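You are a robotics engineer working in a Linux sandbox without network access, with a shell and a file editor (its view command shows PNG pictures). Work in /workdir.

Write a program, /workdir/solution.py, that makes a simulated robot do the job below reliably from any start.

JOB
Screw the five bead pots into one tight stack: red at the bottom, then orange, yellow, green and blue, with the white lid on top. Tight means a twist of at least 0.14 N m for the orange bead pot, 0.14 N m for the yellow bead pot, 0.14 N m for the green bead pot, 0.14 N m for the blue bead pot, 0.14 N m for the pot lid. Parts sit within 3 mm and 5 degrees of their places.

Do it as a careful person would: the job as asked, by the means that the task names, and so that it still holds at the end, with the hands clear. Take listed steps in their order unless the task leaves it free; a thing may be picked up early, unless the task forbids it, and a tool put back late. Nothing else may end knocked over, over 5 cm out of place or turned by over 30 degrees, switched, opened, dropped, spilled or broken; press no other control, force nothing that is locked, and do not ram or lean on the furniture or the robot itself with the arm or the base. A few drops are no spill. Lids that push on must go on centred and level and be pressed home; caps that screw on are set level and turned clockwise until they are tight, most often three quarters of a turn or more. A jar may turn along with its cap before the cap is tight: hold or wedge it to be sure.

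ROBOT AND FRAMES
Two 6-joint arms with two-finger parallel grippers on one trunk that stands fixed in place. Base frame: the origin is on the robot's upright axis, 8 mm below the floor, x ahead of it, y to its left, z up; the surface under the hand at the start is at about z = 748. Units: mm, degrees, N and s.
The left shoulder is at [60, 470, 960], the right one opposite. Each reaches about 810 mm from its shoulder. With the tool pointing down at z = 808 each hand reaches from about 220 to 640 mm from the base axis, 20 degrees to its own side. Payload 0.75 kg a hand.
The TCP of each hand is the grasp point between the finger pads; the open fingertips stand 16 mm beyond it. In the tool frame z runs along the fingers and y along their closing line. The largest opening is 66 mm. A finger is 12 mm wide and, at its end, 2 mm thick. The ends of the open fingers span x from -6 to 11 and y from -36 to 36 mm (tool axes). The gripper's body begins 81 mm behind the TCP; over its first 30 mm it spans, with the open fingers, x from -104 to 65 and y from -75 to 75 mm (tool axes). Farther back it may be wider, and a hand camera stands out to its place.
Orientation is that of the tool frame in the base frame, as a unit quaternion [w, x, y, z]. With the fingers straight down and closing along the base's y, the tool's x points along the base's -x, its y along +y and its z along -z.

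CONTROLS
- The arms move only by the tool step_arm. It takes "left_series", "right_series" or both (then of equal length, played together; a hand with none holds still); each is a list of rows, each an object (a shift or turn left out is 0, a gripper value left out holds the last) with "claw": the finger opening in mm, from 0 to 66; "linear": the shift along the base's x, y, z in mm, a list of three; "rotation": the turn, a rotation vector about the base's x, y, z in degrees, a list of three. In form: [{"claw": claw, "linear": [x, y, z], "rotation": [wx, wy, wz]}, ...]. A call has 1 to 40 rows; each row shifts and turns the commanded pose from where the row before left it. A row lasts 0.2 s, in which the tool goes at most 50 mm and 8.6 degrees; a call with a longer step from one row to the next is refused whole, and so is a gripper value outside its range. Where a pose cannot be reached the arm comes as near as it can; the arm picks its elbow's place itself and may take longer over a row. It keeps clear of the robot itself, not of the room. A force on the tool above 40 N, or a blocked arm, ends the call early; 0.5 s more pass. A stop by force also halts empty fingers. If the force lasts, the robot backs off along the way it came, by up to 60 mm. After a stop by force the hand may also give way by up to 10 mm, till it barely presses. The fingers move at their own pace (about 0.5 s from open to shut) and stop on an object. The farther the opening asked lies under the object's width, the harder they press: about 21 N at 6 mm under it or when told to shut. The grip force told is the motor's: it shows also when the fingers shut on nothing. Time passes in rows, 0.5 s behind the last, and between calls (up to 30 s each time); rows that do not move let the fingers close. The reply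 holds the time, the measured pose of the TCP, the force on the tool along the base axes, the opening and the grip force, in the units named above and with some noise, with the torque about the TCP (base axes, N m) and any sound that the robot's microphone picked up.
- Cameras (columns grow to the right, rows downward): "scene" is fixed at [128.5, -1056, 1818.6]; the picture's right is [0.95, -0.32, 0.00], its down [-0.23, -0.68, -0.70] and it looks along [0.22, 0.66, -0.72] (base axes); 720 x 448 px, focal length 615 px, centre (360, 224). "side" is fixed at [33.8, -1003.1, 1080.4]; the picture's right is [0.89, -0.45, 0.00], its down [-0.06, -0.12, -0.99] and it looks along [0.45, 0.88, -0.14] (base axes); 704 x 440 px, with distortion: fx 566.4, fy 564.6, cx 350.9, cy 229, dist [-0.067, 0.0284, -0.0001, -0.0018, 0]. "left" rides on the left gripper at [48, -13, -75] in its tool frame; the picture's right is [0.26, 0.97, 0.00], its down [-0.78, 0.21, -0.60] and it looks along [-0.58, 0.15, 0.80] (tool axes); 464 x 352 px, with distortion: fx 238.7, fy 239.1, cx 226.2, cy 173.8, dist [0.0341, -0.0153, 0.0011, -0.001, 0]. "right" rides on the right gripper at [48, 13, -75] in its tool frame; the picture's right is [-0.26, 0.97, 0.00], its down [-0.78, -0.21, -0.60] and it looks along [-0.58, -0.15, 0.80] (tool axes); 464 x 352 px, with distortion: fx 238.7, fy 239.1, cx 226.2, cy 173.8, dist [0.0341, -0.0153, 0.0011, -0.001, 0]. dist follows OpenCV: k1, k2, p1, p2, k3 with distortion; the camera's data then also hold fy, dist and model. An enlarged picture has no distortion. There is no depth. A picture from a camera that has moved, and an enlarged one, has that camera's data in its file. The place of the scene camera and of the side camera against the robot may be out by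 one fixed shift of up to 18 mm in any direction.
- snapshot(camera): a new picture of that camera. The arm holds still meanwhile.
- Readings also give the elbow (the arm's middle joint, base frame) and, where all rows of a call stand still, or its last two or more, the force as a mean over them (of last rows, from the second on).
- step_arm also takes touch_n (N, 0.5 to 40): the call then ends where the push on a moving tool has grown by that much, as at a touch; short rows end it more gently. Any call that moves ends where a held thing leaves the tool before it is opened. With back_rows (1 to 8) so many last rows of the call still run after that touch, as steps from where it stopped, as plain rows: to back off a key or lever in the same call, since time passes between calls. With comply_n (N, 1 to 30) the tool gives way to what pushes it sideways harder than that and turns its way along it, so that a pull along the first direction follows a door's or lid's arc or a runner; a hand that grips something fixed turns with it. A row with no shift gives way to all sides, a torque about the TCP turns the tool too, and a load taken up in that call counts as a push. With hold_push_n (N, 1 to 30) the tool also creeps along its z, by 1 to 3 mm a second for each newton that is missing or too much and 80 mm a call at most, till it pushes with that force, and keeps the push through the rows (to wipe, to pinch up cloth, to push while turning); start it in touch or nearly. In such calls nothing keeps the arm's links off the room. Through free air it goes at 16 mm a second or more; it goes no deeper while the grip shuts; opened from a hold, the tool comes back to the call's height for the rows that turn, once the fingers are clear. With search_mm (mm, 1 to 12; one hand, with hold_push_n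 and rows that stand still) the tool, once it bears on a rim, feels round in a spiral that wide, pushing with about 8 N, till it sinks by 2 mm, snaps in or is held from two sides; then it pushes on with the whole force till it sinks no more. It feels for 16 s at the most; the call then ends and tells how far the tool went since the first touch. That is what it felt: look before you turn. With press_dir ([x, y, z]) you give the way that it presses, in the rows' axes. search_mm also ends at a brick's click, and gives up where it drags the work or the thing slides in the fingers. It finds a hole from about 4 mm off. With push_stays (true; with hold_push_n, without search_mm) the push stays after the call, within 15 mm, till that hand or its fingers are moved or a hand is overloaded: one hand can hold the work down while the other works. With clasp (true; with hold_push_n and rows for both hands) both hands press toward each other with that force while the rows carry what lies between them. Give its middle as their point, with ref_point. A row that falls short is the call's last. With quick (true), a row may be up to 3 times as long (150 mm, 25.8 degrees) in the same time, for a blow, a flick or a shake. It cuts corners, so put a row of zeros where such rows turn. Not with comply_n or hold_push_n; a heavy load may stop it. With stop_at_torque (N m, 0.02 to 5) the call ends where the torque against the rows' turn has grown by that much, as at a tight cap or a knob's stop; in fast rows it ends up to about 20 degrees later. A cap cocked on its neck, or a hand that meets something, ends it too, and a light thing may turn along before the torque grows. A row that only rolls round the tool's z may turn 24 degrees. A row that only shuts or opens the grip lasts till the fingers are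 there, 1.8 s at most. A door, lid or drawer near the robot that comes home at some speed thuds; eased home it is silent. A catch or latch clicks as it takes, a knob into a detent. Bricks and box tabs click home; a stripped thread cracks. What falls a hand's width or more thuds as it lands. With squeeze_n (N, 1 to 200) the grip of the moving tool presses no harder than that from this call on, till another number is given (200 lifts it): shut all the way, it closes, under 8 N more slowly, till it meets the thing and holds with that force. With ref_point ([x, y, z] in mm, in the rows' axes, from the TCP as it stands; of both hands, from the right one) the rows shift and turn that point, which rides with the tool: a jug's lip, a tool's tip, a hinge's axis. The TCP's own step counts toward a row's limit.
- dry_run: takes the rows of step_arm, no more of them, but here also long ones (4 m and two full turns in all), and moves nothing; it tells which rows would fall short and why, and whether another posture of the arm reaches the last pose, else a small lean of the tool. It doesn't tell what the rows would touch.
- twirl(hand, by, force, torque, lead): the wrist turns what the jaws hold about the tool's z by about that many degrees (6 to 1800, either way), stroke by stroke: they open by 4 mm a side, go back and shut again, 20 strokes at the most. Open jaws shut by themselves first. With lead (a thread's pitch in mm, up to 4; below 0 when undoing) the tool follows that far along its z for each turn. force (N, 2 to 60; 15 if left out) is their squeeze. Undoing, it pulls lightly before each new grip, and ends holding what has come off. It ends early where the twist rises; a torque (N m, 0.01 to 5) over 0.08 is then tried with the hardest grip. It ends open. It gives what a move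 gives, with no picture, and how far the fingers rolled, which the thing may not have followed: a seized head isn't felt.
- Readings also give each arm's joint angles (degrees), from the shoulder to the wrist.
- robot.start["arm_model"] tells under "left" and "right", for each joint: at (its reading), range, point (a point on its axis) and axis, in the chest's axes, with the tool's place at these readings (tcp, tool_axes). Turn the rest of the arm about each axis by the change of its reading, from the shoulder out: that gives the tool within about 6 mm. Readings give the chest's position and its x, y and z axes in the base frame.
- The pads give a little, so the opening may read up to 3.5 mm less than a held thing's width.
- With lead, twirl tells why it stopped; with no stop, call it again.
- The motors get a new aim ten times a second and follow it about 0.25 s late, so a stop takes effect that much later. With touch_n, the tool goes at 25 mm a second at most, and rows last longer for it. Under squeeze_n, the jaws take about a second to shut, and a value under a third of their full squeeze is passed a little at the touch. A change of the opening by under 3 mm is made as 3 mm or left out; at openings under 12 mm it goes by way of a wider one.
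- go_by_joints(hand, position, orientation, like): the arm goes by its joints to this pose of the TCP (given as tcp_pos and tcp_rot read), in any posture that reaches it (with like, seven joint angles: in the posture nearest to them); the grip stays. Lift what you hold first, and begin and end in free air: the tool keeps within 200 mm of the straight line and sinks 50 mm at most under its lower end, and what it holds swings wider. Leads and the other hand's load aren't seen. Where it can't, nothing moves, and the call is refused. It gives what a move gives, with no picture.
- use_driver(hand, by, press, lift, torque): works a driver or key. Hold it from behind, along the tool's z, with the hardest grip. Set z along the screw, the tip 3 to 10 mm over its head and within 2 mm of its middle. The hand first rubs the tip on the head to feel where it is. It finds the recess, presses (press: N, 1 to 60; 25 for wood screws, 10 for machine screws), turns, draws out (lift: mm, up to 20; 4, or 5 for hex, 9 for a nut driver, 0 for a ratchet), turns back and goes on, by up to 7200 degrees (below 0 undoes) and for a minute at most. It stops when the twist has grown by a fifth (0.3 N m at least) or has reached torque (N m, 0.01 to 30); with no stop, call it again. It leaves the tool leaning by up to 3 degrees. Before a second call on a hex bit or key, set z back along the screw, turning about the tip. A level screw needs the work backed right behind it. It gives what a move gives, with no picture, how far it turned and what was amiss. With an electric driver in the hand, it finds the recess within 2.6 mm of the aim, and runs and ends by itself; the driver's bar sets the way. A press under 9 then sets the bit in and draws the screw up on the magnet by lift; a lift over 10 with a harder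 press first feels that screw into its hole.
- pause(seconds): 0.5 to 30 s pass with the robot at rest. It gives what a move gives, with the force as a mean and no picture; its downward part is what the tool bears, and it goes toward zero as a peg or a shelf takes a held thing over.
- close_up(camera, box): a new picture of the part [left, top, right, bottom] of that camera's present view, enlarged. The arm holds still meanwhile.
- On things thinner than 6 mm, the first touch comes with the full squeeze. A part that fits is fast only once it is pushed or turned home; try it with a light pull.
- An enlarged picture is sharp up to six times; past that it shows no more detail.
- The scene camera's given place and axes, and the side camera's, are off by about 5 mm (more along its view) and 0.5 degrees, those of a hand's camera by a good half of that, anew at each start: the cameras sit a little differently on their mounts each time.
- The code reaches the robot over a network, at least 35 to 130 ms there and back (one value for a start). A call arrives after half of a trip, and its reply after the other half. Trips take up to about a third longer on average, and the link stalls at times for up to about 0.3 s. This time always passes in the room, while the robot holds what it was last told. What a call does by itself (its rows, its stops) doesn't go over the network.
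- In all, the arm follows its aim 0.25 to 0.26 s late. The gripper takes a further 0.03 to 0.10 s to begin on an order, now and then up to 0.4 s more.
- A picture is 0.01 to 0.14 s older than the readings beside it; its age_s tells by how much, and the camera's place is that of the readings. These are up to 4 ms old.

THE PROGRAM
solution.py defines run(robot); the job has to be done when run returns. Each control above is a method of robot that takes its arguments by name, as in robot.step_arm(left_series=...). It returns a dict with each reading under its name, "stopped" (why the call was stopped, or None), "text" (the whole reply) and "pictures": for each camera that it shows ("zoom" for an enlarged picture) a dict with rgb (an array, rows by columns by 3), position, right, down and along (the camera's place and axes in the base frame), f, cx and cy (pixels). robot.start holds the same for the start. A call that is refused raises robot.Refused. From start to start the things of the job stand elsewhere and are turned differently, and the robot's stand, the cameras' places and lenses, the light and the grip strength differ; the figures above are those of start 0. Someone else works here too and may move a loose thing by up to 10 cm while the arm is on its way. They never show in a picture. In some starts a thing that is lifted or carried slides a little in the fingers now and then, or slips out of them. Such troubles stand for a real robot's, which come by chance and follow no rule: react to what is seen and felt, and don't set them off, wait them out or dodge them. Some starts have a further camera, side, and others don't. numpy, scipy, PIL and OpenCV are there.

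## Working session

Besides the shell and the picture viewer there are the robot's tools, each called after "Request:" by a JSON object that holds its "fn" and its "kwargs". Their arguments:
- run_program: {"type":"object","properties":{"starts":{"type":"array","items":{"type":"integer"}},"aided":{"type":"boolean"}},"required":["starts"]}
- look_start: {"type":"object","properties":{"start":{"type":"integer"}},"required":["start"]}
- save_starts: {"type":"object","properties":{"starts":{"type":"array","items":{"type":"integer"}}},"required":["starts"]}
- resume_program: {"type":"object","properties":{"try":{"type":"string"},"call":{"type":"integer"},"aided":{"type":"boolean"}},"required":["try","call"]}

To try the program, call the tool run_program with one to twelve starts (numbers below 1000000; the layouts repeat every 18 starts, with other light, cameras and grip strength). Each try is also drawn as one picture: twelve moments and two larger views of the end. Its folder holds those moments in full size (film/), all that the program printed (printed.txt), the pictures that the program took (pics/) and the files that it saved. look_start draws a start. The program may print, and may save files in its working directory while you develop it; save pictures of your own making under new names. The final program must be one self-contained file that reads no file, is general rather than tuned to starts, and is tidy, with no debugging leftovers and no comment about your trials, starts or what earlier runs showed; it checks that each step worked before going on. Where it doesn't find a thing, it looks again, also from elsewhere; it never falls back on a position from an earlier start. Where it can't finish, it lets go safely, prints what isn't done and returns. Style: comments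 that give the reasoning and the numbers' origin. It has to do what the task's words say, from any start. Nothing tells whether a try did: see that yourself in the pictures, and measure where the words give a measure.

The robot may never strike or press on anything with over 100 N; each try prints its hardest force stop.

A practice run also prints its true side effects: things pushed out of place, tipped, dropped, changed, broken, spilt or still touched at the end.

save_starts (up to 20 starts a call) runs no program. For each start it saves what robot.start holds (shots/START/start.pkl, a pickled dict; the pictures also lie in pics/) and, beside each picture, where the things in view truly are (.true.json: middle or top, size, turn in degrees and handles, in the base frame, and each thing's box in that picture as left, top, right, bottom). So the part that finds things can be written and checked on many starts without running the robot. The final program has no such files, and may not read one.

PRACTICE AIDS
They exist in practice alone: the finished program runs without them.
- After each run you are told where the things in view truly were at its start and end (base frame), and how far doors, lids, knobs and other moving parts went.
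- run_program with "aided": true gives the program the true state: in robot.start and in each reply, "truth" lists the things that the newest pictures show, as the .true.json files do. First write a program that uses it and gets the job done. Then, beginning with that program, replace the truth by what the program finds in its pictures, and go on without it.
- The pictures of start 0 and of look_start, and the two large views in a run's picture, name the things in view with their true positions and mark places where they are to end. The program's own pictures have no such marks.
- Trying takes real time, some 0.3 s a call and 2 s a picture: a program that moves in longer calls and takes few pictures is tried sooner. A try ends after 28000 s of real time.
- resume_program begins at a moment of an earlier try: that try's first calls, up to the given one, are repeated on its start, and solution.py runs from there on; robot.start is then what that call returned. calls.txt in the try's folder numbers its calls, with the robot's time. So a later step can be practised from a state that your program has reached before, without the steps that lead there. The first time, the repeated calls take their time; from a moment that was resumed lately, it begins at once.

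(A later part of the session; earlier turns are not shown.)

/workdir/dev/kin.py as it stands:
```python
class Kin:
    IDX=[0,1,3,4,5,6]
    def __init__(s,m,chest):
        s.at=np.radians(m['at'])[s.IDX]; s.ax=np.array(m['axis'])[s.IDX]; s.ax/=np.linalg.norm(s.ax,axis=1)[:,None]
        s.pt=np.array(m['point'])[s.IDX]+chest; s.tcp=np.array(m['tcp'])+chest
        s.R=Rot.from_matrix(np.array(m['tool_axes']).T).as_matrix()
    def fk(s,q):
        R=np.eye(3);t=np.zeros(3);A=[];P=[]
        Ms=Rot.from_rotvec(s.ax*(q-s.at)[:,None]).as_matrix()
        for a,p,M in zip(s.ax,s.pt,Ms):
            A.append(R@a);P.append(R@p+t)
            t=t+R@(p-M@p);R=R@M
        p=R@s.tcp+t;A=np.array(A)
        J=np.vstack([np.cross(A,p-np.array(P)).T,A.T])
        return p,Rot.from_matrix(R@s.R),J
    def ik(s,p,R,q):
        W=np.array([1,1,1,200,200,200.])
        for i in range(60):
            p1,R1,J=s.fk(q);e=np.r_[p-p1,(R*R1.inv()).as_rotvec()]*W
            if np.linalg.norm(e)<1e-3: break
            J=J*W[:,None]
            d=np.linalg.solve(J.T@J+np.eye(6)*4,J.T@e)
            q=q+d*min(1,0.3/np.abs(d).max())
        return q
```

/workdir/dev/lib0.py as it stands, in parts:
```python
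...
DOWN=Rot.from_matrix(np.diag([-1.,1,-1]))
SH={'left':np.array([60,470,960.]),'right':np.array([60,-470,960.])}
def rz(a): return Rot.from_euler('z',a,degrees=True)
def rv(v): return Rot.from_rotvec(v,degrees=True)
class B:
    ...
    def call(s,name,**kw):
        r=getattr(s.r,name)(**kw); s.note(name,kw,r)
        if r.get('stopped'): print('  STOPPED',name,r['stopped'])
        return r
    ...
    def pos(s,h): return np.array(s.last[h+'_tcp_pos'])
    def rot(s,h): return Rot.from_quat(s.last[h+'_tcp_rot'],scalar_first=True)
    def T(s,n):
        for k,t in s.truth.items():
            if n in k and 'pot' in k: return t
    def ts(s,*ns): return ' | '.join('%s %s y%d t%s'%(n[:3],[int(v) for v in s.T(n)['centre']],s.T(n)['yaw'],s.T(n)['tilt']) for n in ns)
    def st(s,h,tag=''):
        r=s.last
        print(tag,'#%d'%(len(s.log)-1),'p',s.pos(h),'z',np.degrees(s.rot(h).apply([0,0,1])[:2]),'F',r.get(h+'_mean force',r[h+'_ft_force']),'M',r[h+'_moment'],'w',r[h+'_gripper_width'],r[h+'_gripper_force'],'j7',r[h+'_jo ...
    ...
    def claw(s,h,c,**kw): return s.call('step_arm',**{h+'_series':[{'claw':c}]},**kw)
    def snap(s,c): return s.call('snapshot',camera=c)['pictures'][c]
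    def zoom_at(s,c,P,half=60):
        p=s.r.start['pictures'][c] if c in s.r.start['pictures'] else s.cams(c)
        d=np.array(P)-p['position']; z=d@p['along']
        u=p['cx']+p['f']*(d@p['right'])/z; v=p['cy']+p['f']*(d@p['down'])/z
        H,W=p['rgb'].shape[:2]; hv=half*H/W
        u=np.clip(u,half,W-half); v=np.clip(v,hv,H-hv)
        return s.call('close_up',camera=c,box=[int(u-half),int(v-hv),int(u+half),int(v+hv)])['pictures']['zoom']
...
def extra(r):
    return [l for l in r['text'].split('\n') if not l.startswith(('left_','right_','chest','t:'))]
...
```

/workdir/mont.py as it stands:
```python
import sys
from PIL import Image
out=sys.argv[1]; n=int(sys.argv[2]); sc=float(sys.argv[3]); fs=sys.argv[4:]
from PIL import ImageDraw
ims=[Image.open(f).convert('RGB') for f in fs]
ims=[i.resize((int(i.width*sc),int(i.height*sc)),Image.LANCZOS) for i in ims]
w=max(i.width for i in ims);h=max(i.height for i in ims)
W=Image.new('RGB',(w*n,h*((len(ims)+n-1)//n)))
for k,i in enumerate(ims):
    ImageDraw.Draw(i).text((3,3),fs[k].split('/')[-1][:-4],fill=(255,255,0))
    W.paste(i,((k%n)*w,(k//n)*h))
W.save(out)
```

View /workdir/m.png

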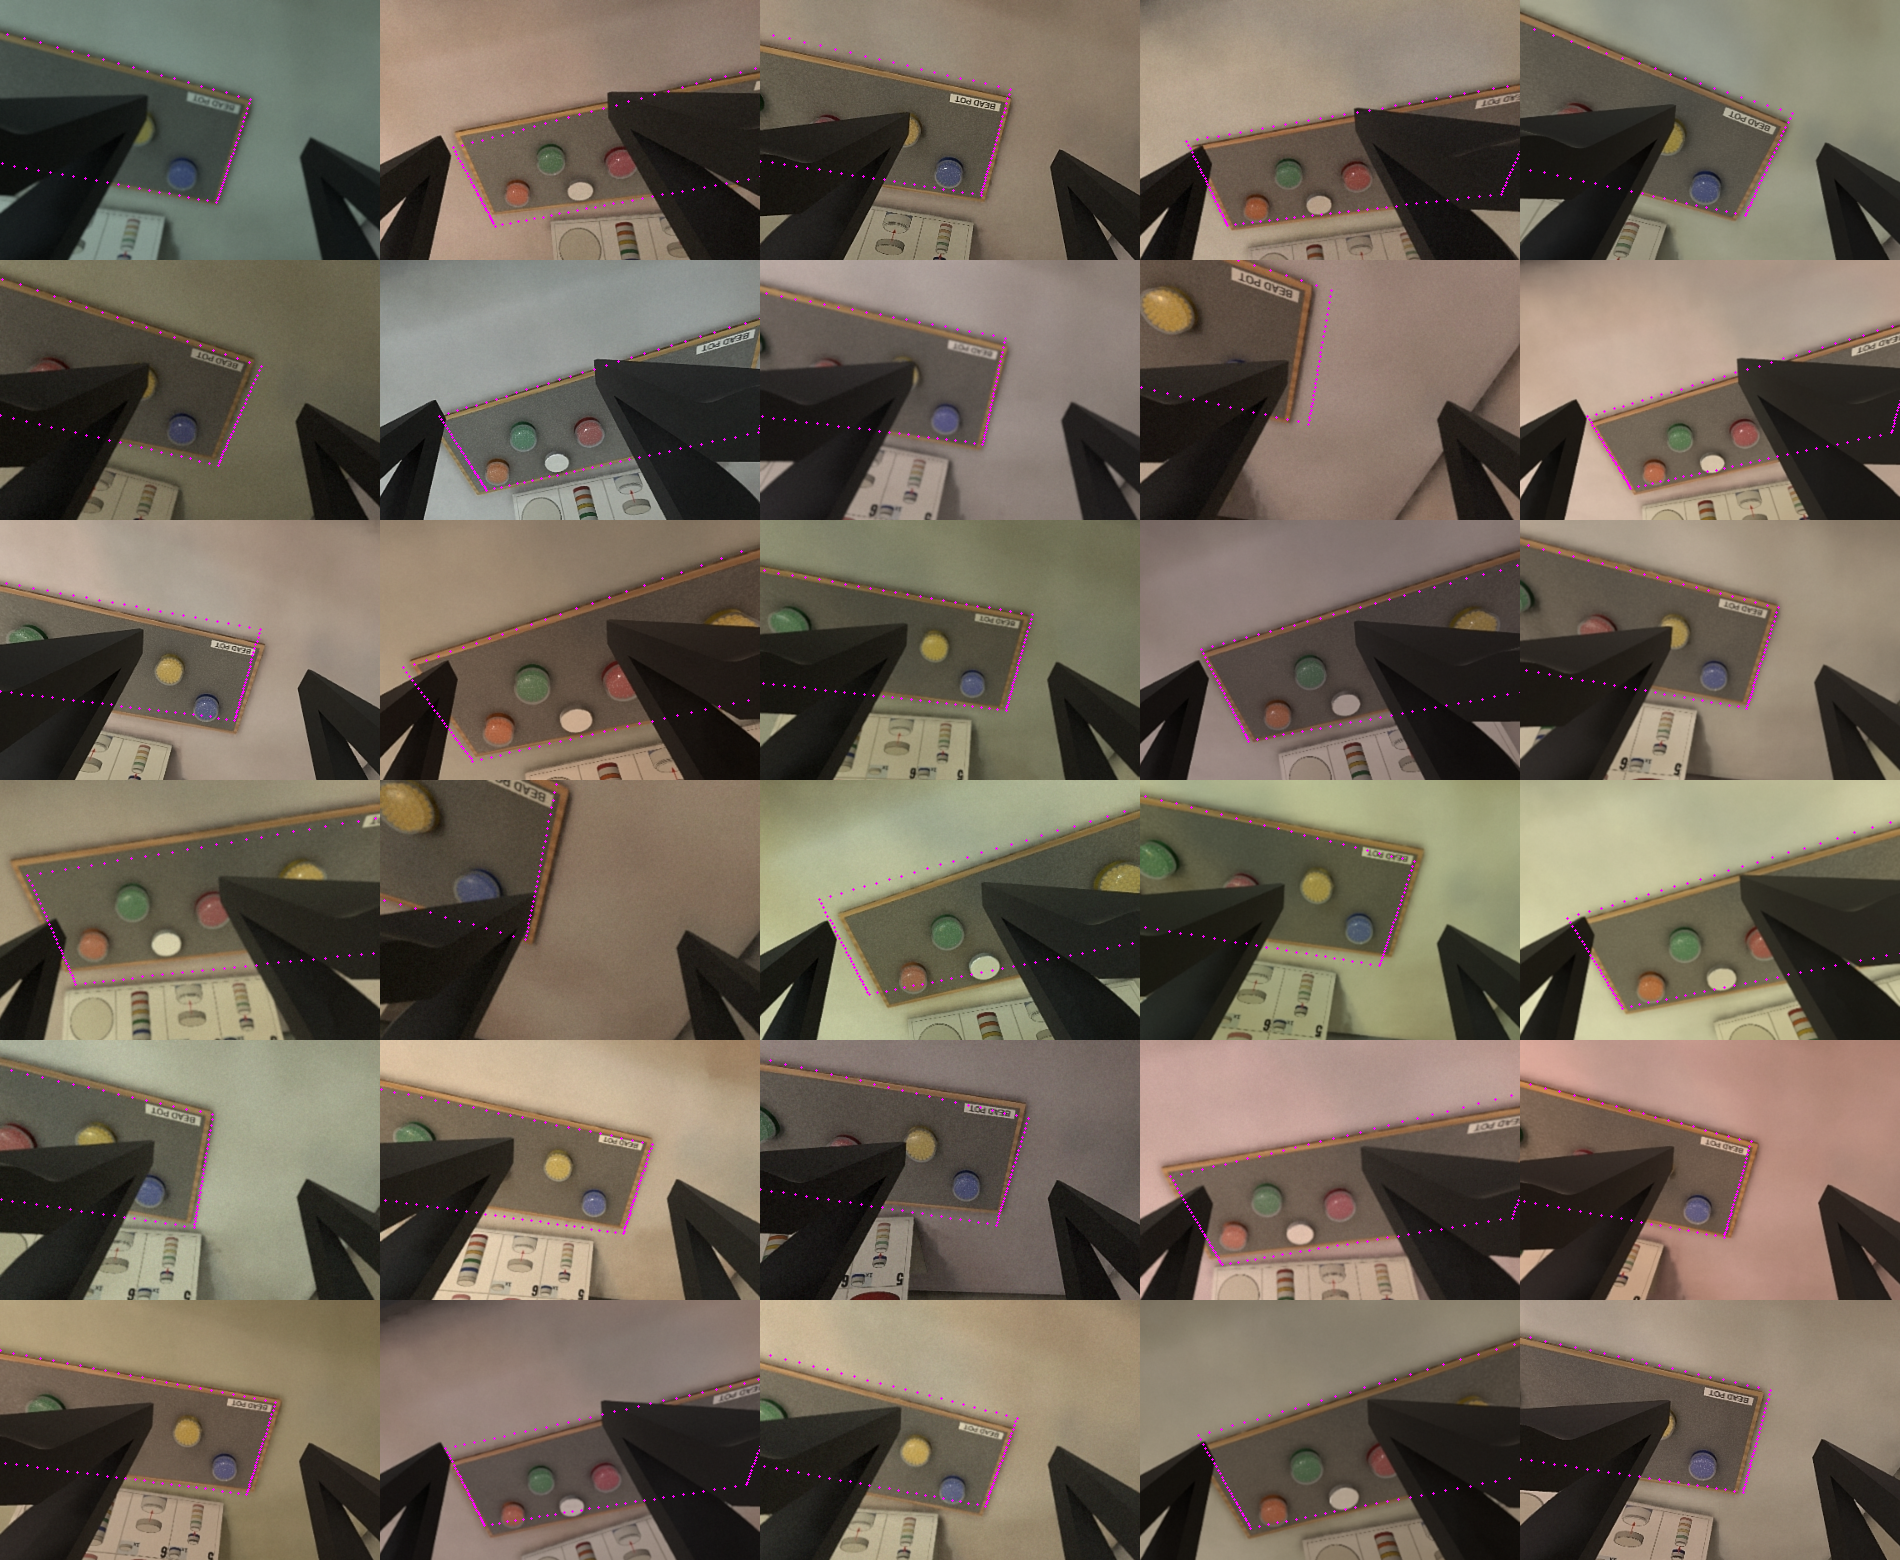

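```bash
cd /workdir; cat > dev/arm0.py <<'E'
class Arm:
    FR=np.array([0.33,0.85,0.7,0.25,0.4,0.45])
    def __init__(s,b,h):
        s.b=b;s.h=h;s.K=Kin(b.r.start['arm_model'][h],np.array([0,0,960.]))
        s.edge=np.array([-s.FR,s.FR]); s.P=None
    def p(s): return s.b.pos(s.h)
    def R(s): return s.b.rot(s.h)
    def q(s): return np.degrees(s.K.ik(s.p(),s.R(),np.radians(s.b.last[s.h+'_joint angles'])[s.K.IDX]))
    def ik(s,p,R): return np.degrees(s.K.ik(np.array(p,float),R,np.radians(s.q())))
    def fk(s,q): return s.K.fk(np.radians(q))[:2]
    def sag(s,q): return np.array([0,-0.5-1.25*np.sin(np.radians(q[1])),-0.5,0,0,0])
    def sync(s,p=None,R=None):
        q=s.q() if p is None else s.ik(p,R); s.qc=q+s.sag(q); s.P,s.Q=s.fk(s.qc)
        s.b.call('go_by_joints',hand=s.h,position=s.P.tolist(),orientation=s.Q.as_quat(scalar_first=True).tolist())
    def rows(s,poses):
        out=[]
        for P,Q in poses:
            out.append({'linear':(P-s.P).tolist(),'rotation':(Q*s.Q.inv()).as_rotvec(degrees=True).tolist()}); s.P,s.Q=P,Q
        return out
    def send(s,rows,**kw):
        while rows:
            r=s.b.call('step_arm',**{s.h+'_series':rows[:40]},**kw); rows=rows[40:]
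            if r['stopped']: break
        return r
    def cmd(s,qc,v=30,wv=7,hold=0,n=1,**kw):
        P,Q=s.fk(qc); s.qc=qc; d=P-s.P; w=(Q*s.Q.inv()).as_rotvec(degrees=True)
        n=max(n,int(np.ceil(max(np.linalg.norm(d)/v,np.linalg.norm(w)/wv))))
        return s.send(s.rows([(s.P+d*t,rv(w*t)*s.Q) for t in list(np.arange(1,n+1)/n)+[1]*hold]),**kw)
    def move(s,p,R,**kw):
        qt=s.ik(p,R); q0=s.q(); e=qt-q0; up=(e>0).astype(int); j=np.arange(6)
        act=np.abs(e)>np.array([.04,.04,.06,.12,.12,.3])
        qc=np.where(act,qt+s.sag(qt)+s.edge[up,j],s.qc+s.sag(qt)-s.sag(q0))
        r=s.cmd(qc,**kw)
        q=s.q(); lag=qc-q-s.sag(q)
        sg=2*up-1
        new=np.clip(lag*sg,0.3*s.FR,2*s.FR)*sg
        s.edge[up,j]=np.where(act,s.edge[up,j]+0.7*(new-s.edge[up,j]),s.edge[up,j])
        s.b.log[-1][1]['dbg']=(qt,q0,q,qc,lag)
        return r
    def settle(s,p,R,n=6,tol=0.7,verbose=False,**kw):
        es=[]
        for i in range(n):
            s.move(p,R,**kw); kw={'n':2}
            e=np.linalg.norm(s.p()-p); a=np.degrees((s.R()*R.inv()).magnitude()); es.append((round(float(e),1),round(float(a),1)))
            if e<tol and a<0.5: break
        if verbose: print(es)
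    def roll(s,a,wv=12,**kw):
        n=int(np.ceil(abs(a)/wv)); z=s.Q.apply([0,0,1.])
        s.qc=s.qc+[0,0,0,0,0,a*np.sign(s.K.ax[5]@s.K.R[:,2])]
        return s.send(s.rows([(s.P,rv(z*a*(i+1)/n)*s.Q) for i in range(n)]),**kw)
    def orient(s,p,lean=0,yaw=0):
        d=np.array(p[:2])-SH[s.h][:2]; az=np.degrees(np.arctan2(d[1],d[0]))
        return rz(az)*rv([0,-lean,0])*rz(yaw)*DOWN
E
cat > dev/e3.py <<'E'
def main(b):
    L=Arm(b,'left');Rr=Arm(b,'right')
    Rr.sync([340,-300,900],DOWN); L.sync([340,300,900],DOWN)
    rng=np.random.default_rng(1)
    p=np.array([340,0,850.]);R=L.orient(p)
    L.settle(p,R,verbose=True)
    for i in range(12):
        L.settle(p+rng.normal(size=3)*2,R,verbose=True)
    red=np.array(b.T('red')['centre']); zb=b.T('red')['foot_top_z'][0]
    g=np.r_[red[:2],zb+22]; R=L.orient(g,18)
    L.settle(g+[0,0,60],R,verbose=True); L.settle(g+[0,0,30],R,verbose=True);b.snap('left'); L.settle(g,R,verbose=True,v=10)
    b.snap('left'); b.zoom_at('scene',g)
    b.claw('left',0); b.st('left','grip'); print(b.ts('red'))
    L.move(g+[0,0,25],R,v=10); b.st('left','lift'); print(b.ts('red'))
    b.snap('left'); b.zoom_at('scene',g+[0,0,25])
    t=np.array([340,0,zb-8+22.])
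    L.move(t+[0,0,33],R);L.settle(t+[0,0,8],R,v=10); b.st('left','over'); print(b.ts('red'))
    for dz in (4,0,-2):
        L.move(t+[0,0,dz],R,n=2); b.st('left','down'); print(b.ts('red'))
    b.claw('left',66); print(b.ts('red'))
    L.move(t+[0,0,80],R,v=15); L.move([340,300,900],DOWN); print(b.ts('red'))
    o=np.array(b.T('orange')['centre']); g=np.r_[o[:2],zb+22]; R=Rr.orient(g)
    Rr.settle(g+[0,0,60],R); Rr.settle(g+[0,0,30],R);b.snap('right'); Rr.settle(g,R,verbose=True,v=10)
    b.snap('right'); b.zoom_at('scene',g)
    b.claw('right',0); b.st('right','grip'); print(b.ts('orange'))
    Rr.move(g+[0,0,50],R,v=10); b.st('right','lift'); print(b.ts('orange'))
    b.snap('right');b.zoom_at('scene',g+[0,0,50])
    t=np.array(b.T('red')['centre'])+[0,0,60]
    R=Rr.orient(t); Rr.settle(t,R); b.st('right','over'); print(b.ts('orange','red'))
    b.snap('right');b.zoom_at('scene',t-[0,0,30])
    for a in (80,80,-160,-80,-80):
        Rr.roll(a); b.st('right','roll'); print(b.ts('orange','red'))
E
cat > mk.sh <<'E'
cat dev/lib0.py dev/kin.py dev/vis0.py dev/arm0.py dev/$1.py > solution.py
E
sh mk.sh e3
```

```text
(no output)
```

Request:
{"fn": "run_program", "kwargs": {"starts": [7], "aided": true}}

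```text
start 7: the program ran to its end; ended at 157 s after 141 calls; force stops 0; side effects: pot orange is still touched; picture: runs/005_start7/film.png
truly, at the start (base frame, mm): red bead pot middle [504.0, 18.0, 764.0], turned -85.0 degrees; orange bead pot middle [563.0, -177.0, 764.0], turned -85.0 degrees; yellow bead pot middle [463.0, 135.0, 764.0], turned -85.0 degrees; green bead pot middle [486.0, -104.0, 764.0], turned -85.0 degrees; blue bead pot middle [525.0, 221.0, 764.0], turned -85.0 degrees; pot lid middle [571.0, -51.0, 753.0], turned -85.0 degrees; bead pot board middle [504.0, 18.0, 743.0], turned -85.0 degrees
truly, at the end (base frame, mm): red bead pot middle [338.0, -5.0, 756.0], turned -84.0 degrees; orange bead pot middle [338.0, -9.0, 813.0], turned 105.0 degrees; yellow bead pot middle [463.0, 135.0, 764.0], turned -85.0 degrees; green bead pot middle [485.0, -104.0, 764.0], turned -85.0 degrees; blue bead pot middle [525.0, 221.0, 764.0], turned -85.0 degrees; pot lid middle [571.0, -51.0, 753.0], turned -85.0 degrees; bead pot board middle [504.0, 18.0, 743.0], turned -85.0 degrees; pot stack leaflet middle [769.0, 55.0, 872.0], turned -80.0 degrees
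1.6, 0.4), (1.4, 0.5), (0.8, 0.4), (1.2, 0.3), (1.0, 0.3), (0.9, 0.3)]
[(3.8, 0.7), (1.1, 0.4), (1.6, 0.3), (2.1, 0.3), (7.7, 0.4), (7.9, 0.7)]
[(3.4, 0.5), (1.1, 0.3), (2.5, 0.4), (2.8, 0.4), (0.9, 0.2), (2.0, 0.3)]
[(2.1, 0.3), (0.7, 0.5), (1.5, 0.2), (1.0, 0.3), (0.9, 0.2), (0.9, 0.2)]
grip #89 p [504.   16.7 769.3] z [ 12.28 -12.87] F [-2.51, 2.65, 0.72] M [-0.04, -0.04, -0.06] w 48.8 27.1 j7 0.0
red [502, 15, 764] y-84 t1
lift #90 p [502.1  19.4 790.4] z [ 11.76 -12.14] F [1.9, -1.5, -2.1] M [-0.02, -0.03, -0.01] w 48.8 27.2 j7 0.2
red [500, 18, 785] y-84 t2
over #99 p [340.1   1.  769.8] z [ 12.48 -12.7 ] F [-0.1, -0.4, 0.1] M [0.0, -0.03, 0.02] w 48.8 26.8 j7 21.3
red [338, -2, 765] y-84 t1
down #100 p [339.1   0.6 764.2] z [ 12.18 -12.56] F [-1.8, 3.7, 0.7] M [0.0, -0.02, 0.04] w 48.8 26.2 j7 21.3
red [337, -2, 760] y-84 t1
down #101 p [339.1  -0.2 761. ] z [ 12.29 -12.53] F [-1.8, 3.2, 0.4] M [0.0, 0.03, -0.02] w 48.8 26.7 j7 21.3
red [337, -3, 757] y-84 t1
down #102 p [340.2  -1.7 760.6] z [ 12.56 -13.02] F [0.0, -0.4, 1.0] M [-0.03, 0.01, 0.0] w 48.8 26.7 j7 21.3
red [338, -5, 756] y-84 t0
red [338, -5, 756] y-84 t0
red [338, -5, 756] y-84 t0
[(1.0, 0.3), (1.3, 0.5), (1.0, 0.4), (0.8, 0.2), (0.6, 0.3)]
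grip #125 p [ 561.4 -177.1  769.4] z [-0.3 -0.2] F [2.52, 1.14, -0.46] M [0.03, -0.06, 0.03] w 48.8 27.1 j7 0.3
ora [563, -178, 764] y-84 t0
lift #126 p [ 561.6 -177.5  817.3] z [-0.3 -0.2] F [0.4, -0.7, -2.2] M [0.05, 0.0, 0.05] w 48.8 26.8 j7 0.3
ora [563, -178, 812] y-84 t0
over #134 p [339.5  -5.3 816.4] z [0.36 0.07] F [3.9, 4.1, -1.9] M [-0.02, 0.06, -0.02] w 48.8 27.5 j7 0.2
ora [342, -7, 811] y-55 t0 | red [338, -5, 756] y-84 t0
roll #137 p [337.8  -6.5 816.7] z [ 0.05 -0.36] F [1.4, 2.5, -2.3] M [0.0, 0.01, 0.03] w 48.8 26.7 j7 79.6
ora [340, -9, 811] y-134 t2 | red [338, -5, 756] y-84 t0
roll #138 p [338.2  -6.  816.7] z [ 0.15 -0.18] F [1.1, 1.5, -1.2] M [0.01, -0.02, 0.06] w 48.8 26.6 j7 159.6
ora [340, -9, 811] y146 t4 | red [338, -5, 756] y-84 t0
roll #139 p [338.3  -5.8 817. ] z [ 0.37 -0.19] F [1.7, 3.4, -2.0] M [0.01, -0.06, 0.0] w 48.8 26.9 j7 0.8
ora [341, -7, 811] y-55 t0 | red [338, -5, 756] y-84 t0
roll #140 p [338.   -5.7 817.2] z [0.4  0.09] F [3.2, 5.5, -2.0] M [-0.03, 0.04, -0.05] w 48.8 27.0 j7 -79.4
ora [339, -7, 812] y25 t2 | red [338, -5, 756] y-84 t0
roll #141 p [336.9  -6.  818.3] z [ 0.18 -0.18] F [0.1, 0.2, -2.5] M [-0.01, -0.01, -0.03] w 48.8 26.8 j7 -159.6
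ora [338, -9, 813] y105 t4 | red [338, -5, 756] y-84 t0
```

```bash
cd /workdir; head -14 runs/005_start7/printed.txt; python3 -c "
import pickle,numpy as np
np.set_printoptions(precision=2,suppress=True,linewidth=200)
L=pickle.load(open('runs/005_start7/log.pkl','rb'))
pq=None
for n,kw,r,_ in L[3:36]:
    qt,q0,q,qc,lag=kw['dbg']
    if pq is not None: print('want',(qt-q0)[:5],'dcmd',(qc-pq)[:5],'got',(q-q0)[:5],'lag',lag[:5])
    pq=qc
"; cd runs/005_start7/pics; python3 /workdir/mont.py /workdir/m.png 3 0.8 $(ls *.png | grep -v ^000 | sed -n '2,3p;7,12p')
```

```text
[(1.4, 0.4), (3.0, 0.3), (2.7, 0.5), (0.9, 0.4), (1.3, 0.3), (1.5, 0.5)]
[(1.5, 0.2), (1.5, 0.4), (0.8, 0.2), (1.1, 0.3), (1.0, 0.4), (1.1, 0.3)]
[(0.9, 0.2), (1.6, 0.2), (1.4, 0.2), (1.1, 0.3), (3.7, 0.7), (3.9, 1.0)]
[(3.3, 0.3), (1.6, 0.4), (0.9, 0.1), (0.8, 0.3), (1.7, 0.5), (1.1, 0.3)]
[(2.2, 0.3), (3.1, 0.7), (1.1, 0.2), (1.5, 0.5), (2.4, 0.5), (0.8, 0.2)]
[(1.4, 0.2), (1.4, 0.4), (0.5, 0.1)]
[(1.9, 0.6), (1.9, 0.6), (1.4, 0.4), (1.8, 0.4), (1.2, 0.2), (1.5, 0.4)]
[(0.7, 0.3), (0.7, 0.4), (0.8, 0.4), (0.3, 0.2)]
[(1.0, 0.3), (1.5, 0.1), (0.9, 0.1), (0.7, 0.1)]
[(0.5, 0.3)]
[(1.9, 0.1), (0.9, 0.4), (0.9, 0.3), (1.1, 0.5), (0.6, 0.3)]
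[(3.3, 0.3), (1.7, 0.2), (1.7, 0.2), (1.0, 0.3), (2.7, 0.4), (3.4, 0.8)]
[(1.6, 0.4), (1.4, 0.5), (0.8, 0.4), (1.2, 0.3), (1.0, 0.3), (0.9, 0.3)]
[(3.8, 0.7), (1.1, 0.4), (1.6, 0.3), (2.1, 0.3), (7.7, 0.4), (7.9, 0.7)]
want [-0.03 -0.06 -0.05 -0.22 -0.04] dcmd [ 0.   -1.7   0.   -0.28  0.  ] got [ 0.04  0.26 -1.17 -0.37  0.99] lag [ 0.26 -1.16  0.42 -0.1  -0.62]
want [-0.07 -0.31  1.12  0.15 -1.02] dcmd [-0.66 -0.22  1.4   0.5  -0.8 ] got [-0.08 -0.06  0.39  0.4  -0.81] lag [-0.31 -1.31  1.43  0.   -0.61]
want [ 0.02 -0.25  0.73 -0.25 -0.21] dcmd [ 0.   -0.17  0.49 -0.4  -0.14] got [-0.02 -0.42  0.97 -0.37 -0.48] lag [-0.29 -1.07  0.95 -0.03 -0.27]
want [ 0.04  0.17 -0.24  0.12  0.27] dcmd [ 0.    2.05 -1.93  0.    0.92] got [-0.04 -0.04  0.06  0.18  0.28] lag [-0.25  1.02 -1.04 -0.21  0.37]
want [ 0.08  0.21 -0.3  -0.06 -0.01] dcmd [ 0.64  0.15 -0.21  0.    0.  ] got [ 0.07  0.53 -1.15 -0.04  0.78] lag [ 0.32  0.65 -0.09 -0.16 -0.42]
want [-0.14 -0.62  1.29 -0.02 -0.93] dcmd [-0.78 -2.37  2.4   0.   -0.87] got [-0.01 -0.77  1.69 -0.12 -1.12] lag [-0.45 -0.97  0.62 -0.04 -0.17]
want [-0.13  0.15 -0.4   0.1   0.19] dcmd [-0.09  1.86 -1.45  0.    0.72] got [-0.19  0.25 -0.67 -0.09  0.73] lag [-0.36  0.64 -0.16  0.05 -0.17]
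want [ 0.05 -0.1   0.27  0.19 -0.54] dcmd [ 0.73 -1.75  1.17  0.28 -0.59] got [ 0.02 -0.24  0.65  0.3  -0.83] lag [ 0.35 -0.87  0.36  0.02  0.07]
want [ 0.03  0.14 -0.38 -0.1   0.29] dcmd [ 0.    1.69 -1.02  0.    0.42] got [-0.01  0.    0.02  0.16  0.03] lag [ 0.36  0.81 -0.67 -0.14  0.46]
want [ 0.04  0.14 -0.4  -0.26  0.27] dcmd [ 0.02  0.1  -0.28 -0.22  0.19] got [-0.    0.24 -0.72 -0.19  0.85] lag [ 0.39  0.67 -0.23 -0.17 -0.2 ]
want [ 0.04 -0.09  0.32 -0.07 -0.58] dcmd [ 0.03 -1.68  1.03  0.   -0.53] got [ 0.03 -0.45  0.79 -0.08 -0.95] lag [ 0.39 -0.56  0.01 -0.08  0.21]
want [ 0.3  -0.1   0.35  0.01  0.01] dcmd [ 0.3  -0.21  0.63  0.    0.  ] got [ 0.4   0.01  0.04 -0.03  0.36] lag [ 0.29 -0.78  0.6  -0.05 -0.15]
want [-0.09 -0.11  0.31  0.04 -0.35] dcmd [-0.76 -0.08  0.22  0.   -0.34] got [-0.02  0.01  0.36  0.   -0.37] lag [-0.45 -0.86  0.45 -0.05 -0.11]
want [-0.07 -0.12 -0.05  0.04  0.01] dcmd [-0.05 -0.08  0.    0.    0.  ] got [-0.09 -0.07  0.11  0.1  -0.1 ] lag [-0.41 -0.88  0.35 -0.16 -0.02]
want [ 0.02 -0.05 -0.16 -0.06  0.11] dcmd [ 0.   -0.04 -0.83  0.    0.  ] got [-0.07 -0.08 -0.13 -0.12  0.01] lag [-0.34 -0.84 -0.36 -0.04 -0.03]
want [ 0.09  0.03 -0.03  0.06  0.1 ] dcmd [ 0.74 -0.    0.    0.    0.  ] got [ 0.   -0.23 -0.15  0.07 -0.2 ] lag [ 0.4  -0.62 -0.21 -0.11  0.17]
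want [ 0.08  0.25  0.12 -0.01  0.3 ] dcmd [0.06 1.57 0.8  0.   0.33] got [ 0.14  0.59  0.03 -0.11  1.03] lag [ 0.32  0.38  0.56  0.   -0.54]
want [-0.16  0.   -0.51  0.1  -0.47] dcmd [-0.89 -0.   -1.41  0.   -0.06] got [-0.2   0.03 -1.11  0.09 -0.16] lag [-0.37  0.34  0.25 -0.08 -0.44]
want [ 0.04 -0.03  0.6   0.01 -0.32] dcmd [ 0.75  0.    0.88  0.   -0.22] got [-0.07 -0.15  0.7   0.05 -0.71] lag [ 0.45  0.5   0.43 -0.13  0.05]
want [ 0.11  0.12 -0.1  -0.03  0.39] dcmd [ 0.08  0.1  -0.78  0.    0.49] got [ 0.18  0.04 -0.06 -0.03  0.43] lag [ 0.35  0.55 -0.29 -0.1   0.1 ]
want [-0.07  0.08 -0.04  0.   -0.04] dcmd [-0.8   0.06  0.    0.    0.  ] got [-0.08  0.03 -0.08  0.16  0.09] lag [-0.37  0.57 -0.21 -0.26  0.01]
want [ 0.02  0.05  0.04 -0.16 -0.13] dcmd [ 0.    0.03  0.   -0.05 -0.33] got [ 0.02  0.05 -0.07 -0.13 -0.43] lag [-0.39  0.56 -0.13 -0.18  0.11]
want [-0.01 -0.    0.12 -0.03  0.3 ] dcmd [0.   0.   0.71 0.   0.31] got [-0.02 -0.03  0.25 -0.24  0.3 ] lag [-0.37  0.59  0.32  0.06  0.12]
want [-0.08  0.44 -0.99  0.21  0.43] dcmd [-0.08  0.41 -1.59  0.24  0.44] got [-0.02  0.13 -0.74  0.16  0.65] lag [-0.44  0.86 -0.53  0.13 -0.1 ]
want [-0.06  0.31 -0.25  0.04 -0.22] dcmd [-0.04  0.21 -0.17  0.   -0.26] got [-0.2   0.33 -0.44  0.16 -0.77] lag [-0.28  0.75 -0.26 -0.03  0.41]
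want [ 0.14 -0.02  0.2  -0.12  0.55] dcmd [ 0.79  0.    0.82 -0.26  0.26] got [ 0.15  0.02  0.33 -0.18  0.27] lag [ 0.36  0.73  0.23 -0.11  0.4 ]
want [-0.01 -0.04 -0.13  0.06  0.28] dcmd [ 0.   -1.62 -0.68  0.    0.19] got [ 0.04 -0.06 -0.24  0.03  0.81] lag [ 0.32 -0.83 -0.21 -0.14 -0.22]
want [-0.05  0.02  0.11  0.03 -0.54] dcmd [-0.69 -0.    0.59  0.   -0.44] got [ 0.03  0.07 -0.3  -0.04 -0.54] lag [-0.4  -0.9   0.68 -0.09 -0.12]
want [-0.08 -0.06  0.41  0.07  0.01] dcmd [-0.06  0.01  0.28  0.    0.  ] got [-0.12 -0.07  0.46 -0.03  0.02] lag [-0.33 -0.82  0.5  -0.06 -0.13]
want [ 0.25 -0.03  0.43  0.1  -0.46] dcmd [ 0.95  0.    0.45  0.   -0.44] got [ 0.33  0.06  0.51  0.   -0.58] lag [ 0.28 -0.89  0.44 -0.06 -0.  ]
want [-0.08 -0.1  -0.08  0.1   0.12] dcmd [-0.71 -0.04 -0.76  0.    0.3 ] got [ 0.03  0.02 -0.24  0.07  0.57] lag [-0.45 -0.94 -0.09 -0.14 -0.27]
want [-0.11 -0.12  0.16  0.03 -0.45] dcmd [-0.08 -0.08  0.7   0.   -0.3 ] got [-0.1  -0.22  0.25 -0.03 -0.55] lag [-0.43 -0.81  0.36 -0.11 -0.03]
```

View /workdir/m.png

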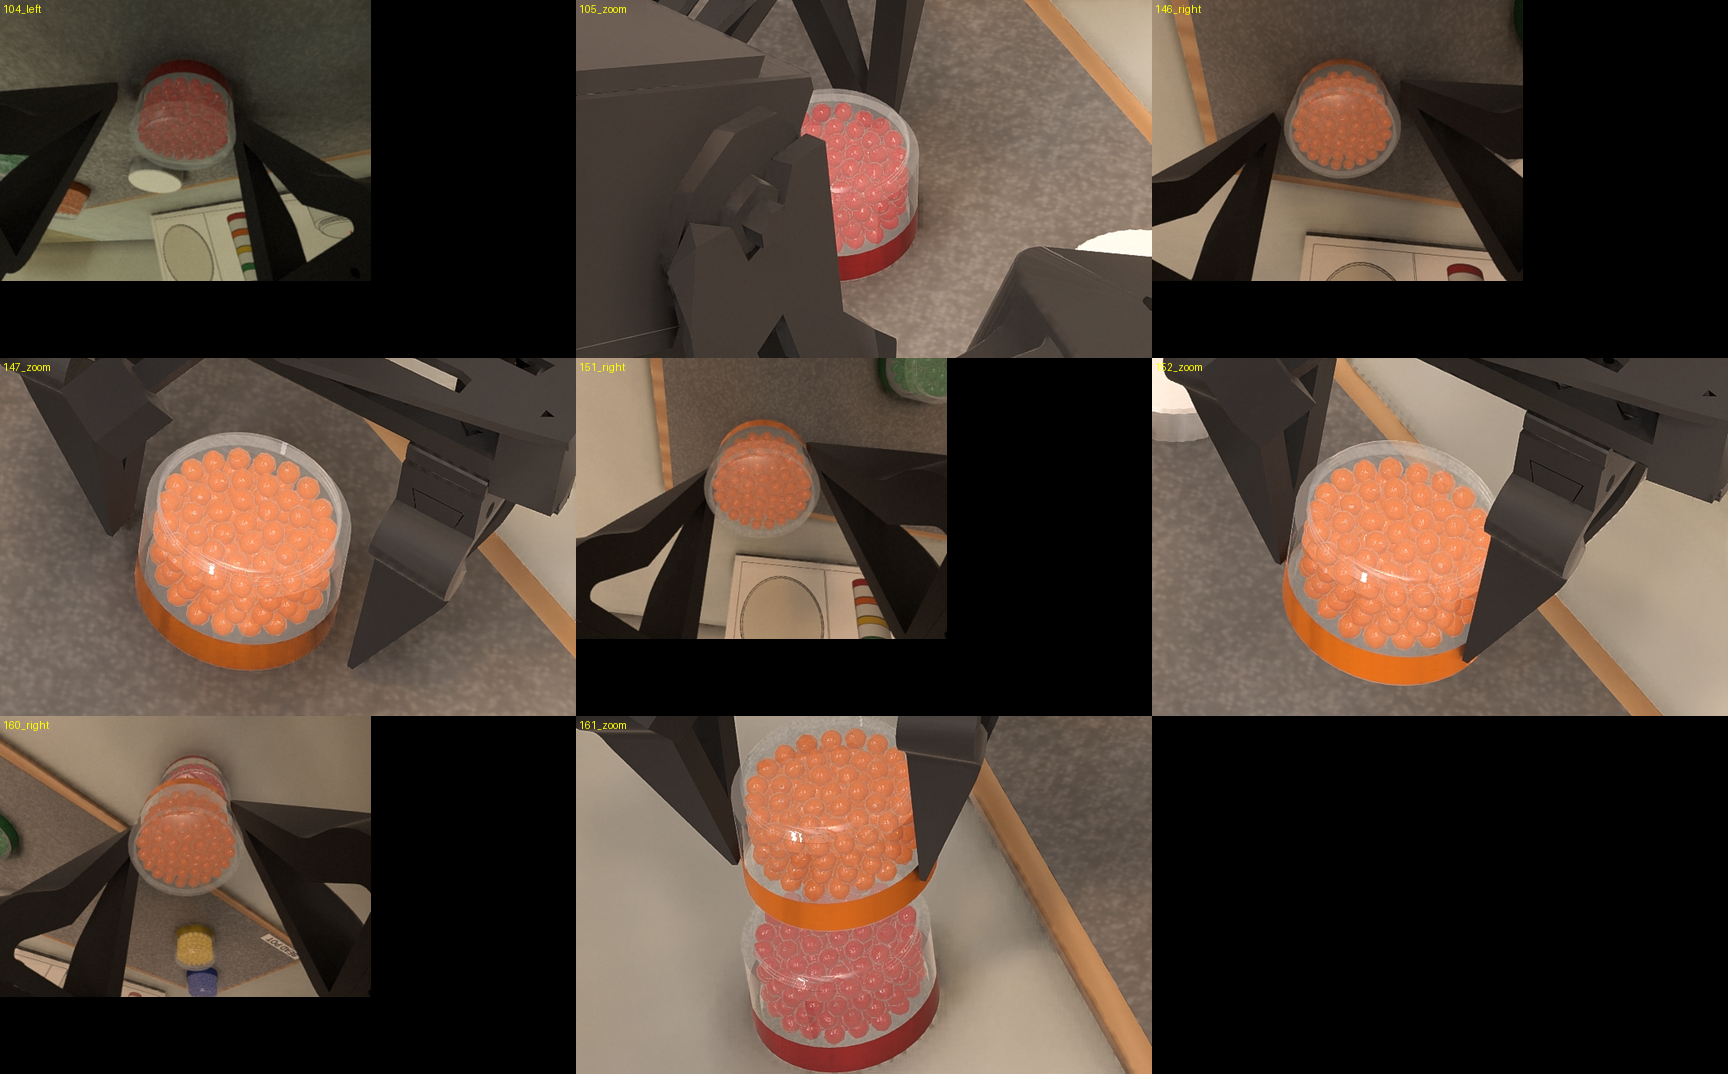

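```bash
cd /workdir; python3 - <<'E'
import pickle
d=pickle.load(open('shots/7/start.pkl','rb'))
open('dev/kin.py','a').write('AM=%r\n'%d['arm_model'])
E
sed -i "s/b.r.start\['arm_model'\]\[h\]/b.r.start.get('arm_model',AM)[h]/" dev/arm0.py
cat > dev/e4.py <<'E'
def main(b):
    print('arm_model' in b.r.start)
    A=Arm(b,'right');h='right'
    R=A.orient(A.p()); A.sync(A.p(),R)
    C=lambda n: np.array(b.T(n)['centre'])
    for i in range(6):
        e=C('red')+[0,0,40]-C('orange')
        if np.abs(e[:2]).max()<0.5 and i>1: break
        A.move(A.p()+e,R,n=6)
    b.st(h); print(b.ts('orange','red'))
    for i in range(10):
        r=A.send(A.rows([(A.P-[0,0,k],A.Q) for k in (1,2,3,3,3)])); b.st(h,b.ts('orange','red')); 
        if extra(r)[1:]: print(extra(r))
    b.zoom_at('scene',C('orange'));b.snap(h)
    for i in range(8):
        r=A.roll(20,wv=5); b.st(h,b.ts('orange','red'))
        if extra(r)[1:]: print(extra(r))
    b.zoom_at('scene',C('orange'));b.snap(h)
E
sh mk.sh e4
```

```text
(no output)
```

Request:
{"fn": "resume_program", "kwargs": {"try": "005_start7", "call": 139, "aided": true}}

```text
start 7: the program ran to its end; ended at 186 s after 26 calls; force stops 0; side effects: pot orange is still touched; picture: runs/006_start7/film.png
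truly, at the start (base frame, mm): red bead pot middle [504.0, 18.0, 764.0], turned -85.0 degrees; orange bead pot middle [563.0, -177.0, 764.0], turned -85.0 degrees; yellow bead pot middle [463.0, 135.0, 764.0], turned -85.0 degrees; green bead pot middle [486.0, -104.0, 764.0], turned -85.0 degrees; blue bead pot middle [525.0, 221.0, 764.0], turned -85.0 degrees; pot lid middle [571.0, -51.0, 753.0], turned -85.0 degrees; bead pot board middle [504.0, 18.0, 743.0], turned -85.0 degrees
truly, at the end (base frame, mm): red bead pot middle [342.0, 3.0, 756.0], turned -87.0 degrees; orange bead pot middle [342.0, 3.0, 787.0], turned 149.0 degrees; yellow bead pot middle [463.0, 135.0, 764.0], turned -85.0 degrees; green bead pot middle [485.0, -104.0, 764.0], turned -85.0 degrees; blue bead pot middle [525.0, 221.0, 764.0], turned -85.0 degrees; pot lid middle [571.0, -51.0, 753.0], turned -85.0 degrees; bead pot board middle [504.0, 18.0, 743.0], turned -85.0 degrees; pot stack leaflet middle [769.0, 55.0, 872.0], turned -80.0 degrees
3, 756] y-84 t1 #6 p [336.   -1.5 794.8] z [ 0.06 -0.1 ] F [-0.17, -0.48, 0.19] M [-0.04, 0.07, 0.05] w 48.8 27.3 j7 0.6
ora [339, -3, 789] y-54 t0 | red [338, -3, 756] y-84 t0 #7 p [336.1  -1.1 794.5] z [ 0.06 -0.1 ] F [-1.6, -2.24, 3.29] M [-0.13, -0.01, 0.04] w 48.8 26.9 j7 0.6
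ora [340, -2, 789] y-54 t0 | red [339, -2, 756] y-84 t0 #8 p [337.    0.1 794.4] z [0.34 0.32] F [-0.41, -0.62, 5.36] M [-0.13, -0.05, -0.04] w 48.8 27.1 j7 0.7
ora [340, -1, 789] y-54 t0 | red [340, -1, 756] y-85 t0 #9 p [337.3   0.6 794.3] z [0.39 0.48] F [-0.89, -1.37, 7.12] M [-0.13, -0.09, -0.01] w 48.8 26.5 j7 0.7
ora [340, 0, 789] y-54 t0 | red [340, 0, 756] y-87 t0 #10 p [338.1   2.1 793.9] z [0.73 0.81] F [-1.14, -1.76, 9.98] M [-0.18, -0.05, -0.04] w 48.8 27.2 j7 0.7
ora [341, 1, 789] y-54 t0 | red [341, 1, 756] y-87 t0 #11 p [338.4   2.6 793.9] z [0.87 1.02] F [-1.58, -2.32, 14.29] M [-0.18, 0.02, 0.02] w 48.8 27.0 j7 0.7
ora [341, 2, 789] y-54 t0 | red [341, 2, 756] y-87 t0 #12 p [339.1   4.  794.1] z [1.06 1.39] F [-1.13, -2.94, 17.95] M [-0.23, 0.02, 0.0] w 48.8 27.0 j7 0.7
ora [342, 2, 789] y-54 t0 | red [342, 2, 756] y-87 t0 #13 p [339.3   4.3 794.1] z [1.16 1.44] F [-2.59, -4.0, 18.52] M [-0.19, 0.01, -0.02] w 48.8 26.8 j7 0.7
ora [342, 3, 788] y-72 t0 | red [342, 3, 756] y-87 t0 #17 p [339.4   4.9 792.4] z [1.41 1.84] F [-1.7, -1.8, 15.2] M [-0.05, 0.07, 0.07] w 48.8 26.9 j7 20.3
ora [342, 3, 788] y-92 t0 | red [342, 3, 756] y-87 t0 #18 p [339.3   5.  792. ] z [1.35 1.63] F [-0.6, -2.0, 15.1] M [-0.08, 0.01, 0.08] w 48.8 27.2 j7 40.3
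ora [342, 3, 788] y-112 t0 | red [342, 3, 756] y-87 t0 #19 p [339.3   5.3 791.7] z [1.38 1.71] F [-0.4, -1.6, 17.1] M [-0.18, 0.03, 0.07] w 48.8 26.5 j7 60.2
ora [342, 3, 788] y-132 t0 | red [342, 3, 756] y-87 t0 #20 p [339.3   5.5 791.3] z [1.21 1.53] F [-2.0, -2.2, 14.4] M [-0.19, 0.06, 0.08] w 48.8 26.4 j7 80.2
ora [342, 3, 788] y-151 t0 | red [342, 3, 756] y-87 t0 #21 p [339.4   5.8 790.3] z [1.5  1.77] F [-0.6, -1.4, 13.8] M [-0.17, 0.05, 0.09] w 48.8 26.8 j7 100.0
ora [342, 3, 788] y-171 t0 | red [342, 3, 756] y-87 t0 #22 p [339.5   6.  789.9] z [1.51 1.91] F [0.6, -0.3, 11.9] M [-0.16, 0.14, 0.04] w 48.8 26.2 j7 120.1
ora [342, 3, 788] y169 t0 | red [342, 3, 756] y-87 t0 #23 p [339.4   5.9 789.6] z [1.55 1.84] F [1.7, -0.9, 12.3] M [-0.15, 0.17, 0.06] w 48.8 26.6 j7 140.1
ora [342, 3, 787] y149 t0 | red [342, 3, 756] y-87 t0 #24 p [339.7   5.9 789.4] z [1.56 1.89] F [2.2, 0.0, 11.7] M [-0.09, 0.04, 0.06] w 48.8 26.4 j7 160.3
```

```bash
cd /workdir; head -5 runs/006_start7/printed.txt; tail -3 runs/006_start7/calls.txt
cat >> dev/arm0.py <<'E'
    KP=np.array([43,265,227,10.4,37.1,10.4])
    def pressq(s,q,F):
        J=s.K.fk(np.radians(q))[2]; tau=J[:3].T@np.array([0,0,-F])/1000
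        return np.degrees(tau/s.KP)
E
cat > dev/e5.py <<'E'
def main(b):
    A=Arm(b,'right');h='right'
    R=A.orient(A.p()); A.sync(A.p(),R)
    C=lambda n: np.array(b.T(n)['centre'])
    def st(r=None):
        r=b.last
        print(b.ts('orange','red'),'#%d'%(len(b.log)-1),A.p(),r.get(h+'_mean force',r[h+'_ft_force']),r[h+'_moment'][2],'lag',(A.qc-A.q()),r[h+'_gripper_width'],extra(r)[1:])
    for i in range(6):
        e=C('red')+[0,0,40]-C('orange')
        if np.abs(e[:2]).max()<0.5 and i>1: break
        A.move(A.p()+e,R,n=6)
    for i in range(10):
        r=A.send(A.rows([(A.P-[0,0,k],A.Q) for k in (1,2,3,3,3)]))
    A.roll(160,wv=5); st()
    q=A.q(); p=A.p()
    A.cmd(q+A.sag(q),n=6); st()
    b.claw(h,66); st()
    A.roll(-320,wv=20); st()
    b.claw(h,0); st()
    q=A.q(); print(A.pressq(q,10))
    for F in (5,10,15,20,25):
        A.cmd(q+A.sag(q)+A.pressq(q,F),n=3,hold=3); st()
    for i in range(16):
        r=A.roll(20,wv=5); st()
    b.zoom_at('side',C('orange'));b.snap(h)
E
sh mk.sh e5
```

```text
True
 #3 p [335.1  -3.1 800.3] z [-0.29 -0.42] F [-1.9, -4.2, -0.3] M [0.06, 0.01, 0.04] w 48.8 27.0 j7 0.6
ora [338, -5, 795] y-55 t1 | red [338, -5, 756] y-84 t0
ora [338, -5, 793] y-55 t1 | red [338, -5, 756] y-84 t0 #4 p [335.2  -2.9 798.7] z [-0.29 -0.42] F [-1.81, -2.99, 0.22] M [-0.02, 0.04, 0.05] w 48.8 26.9 j7 0.6
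ora [339, -3, 793] y-55 t0 | red [338, -5, 756] y-84 t0 #5 p [336.2  -1.6 798.4] z [0. 0.] F [-0.34, -0.98, 0.72] M [0.01, 0.04, 0.0] w 48.8 27.2 j7 0.6
163 186.1 s step_arm
164 186.2 s close_up
165 186.4 s snapshot
```

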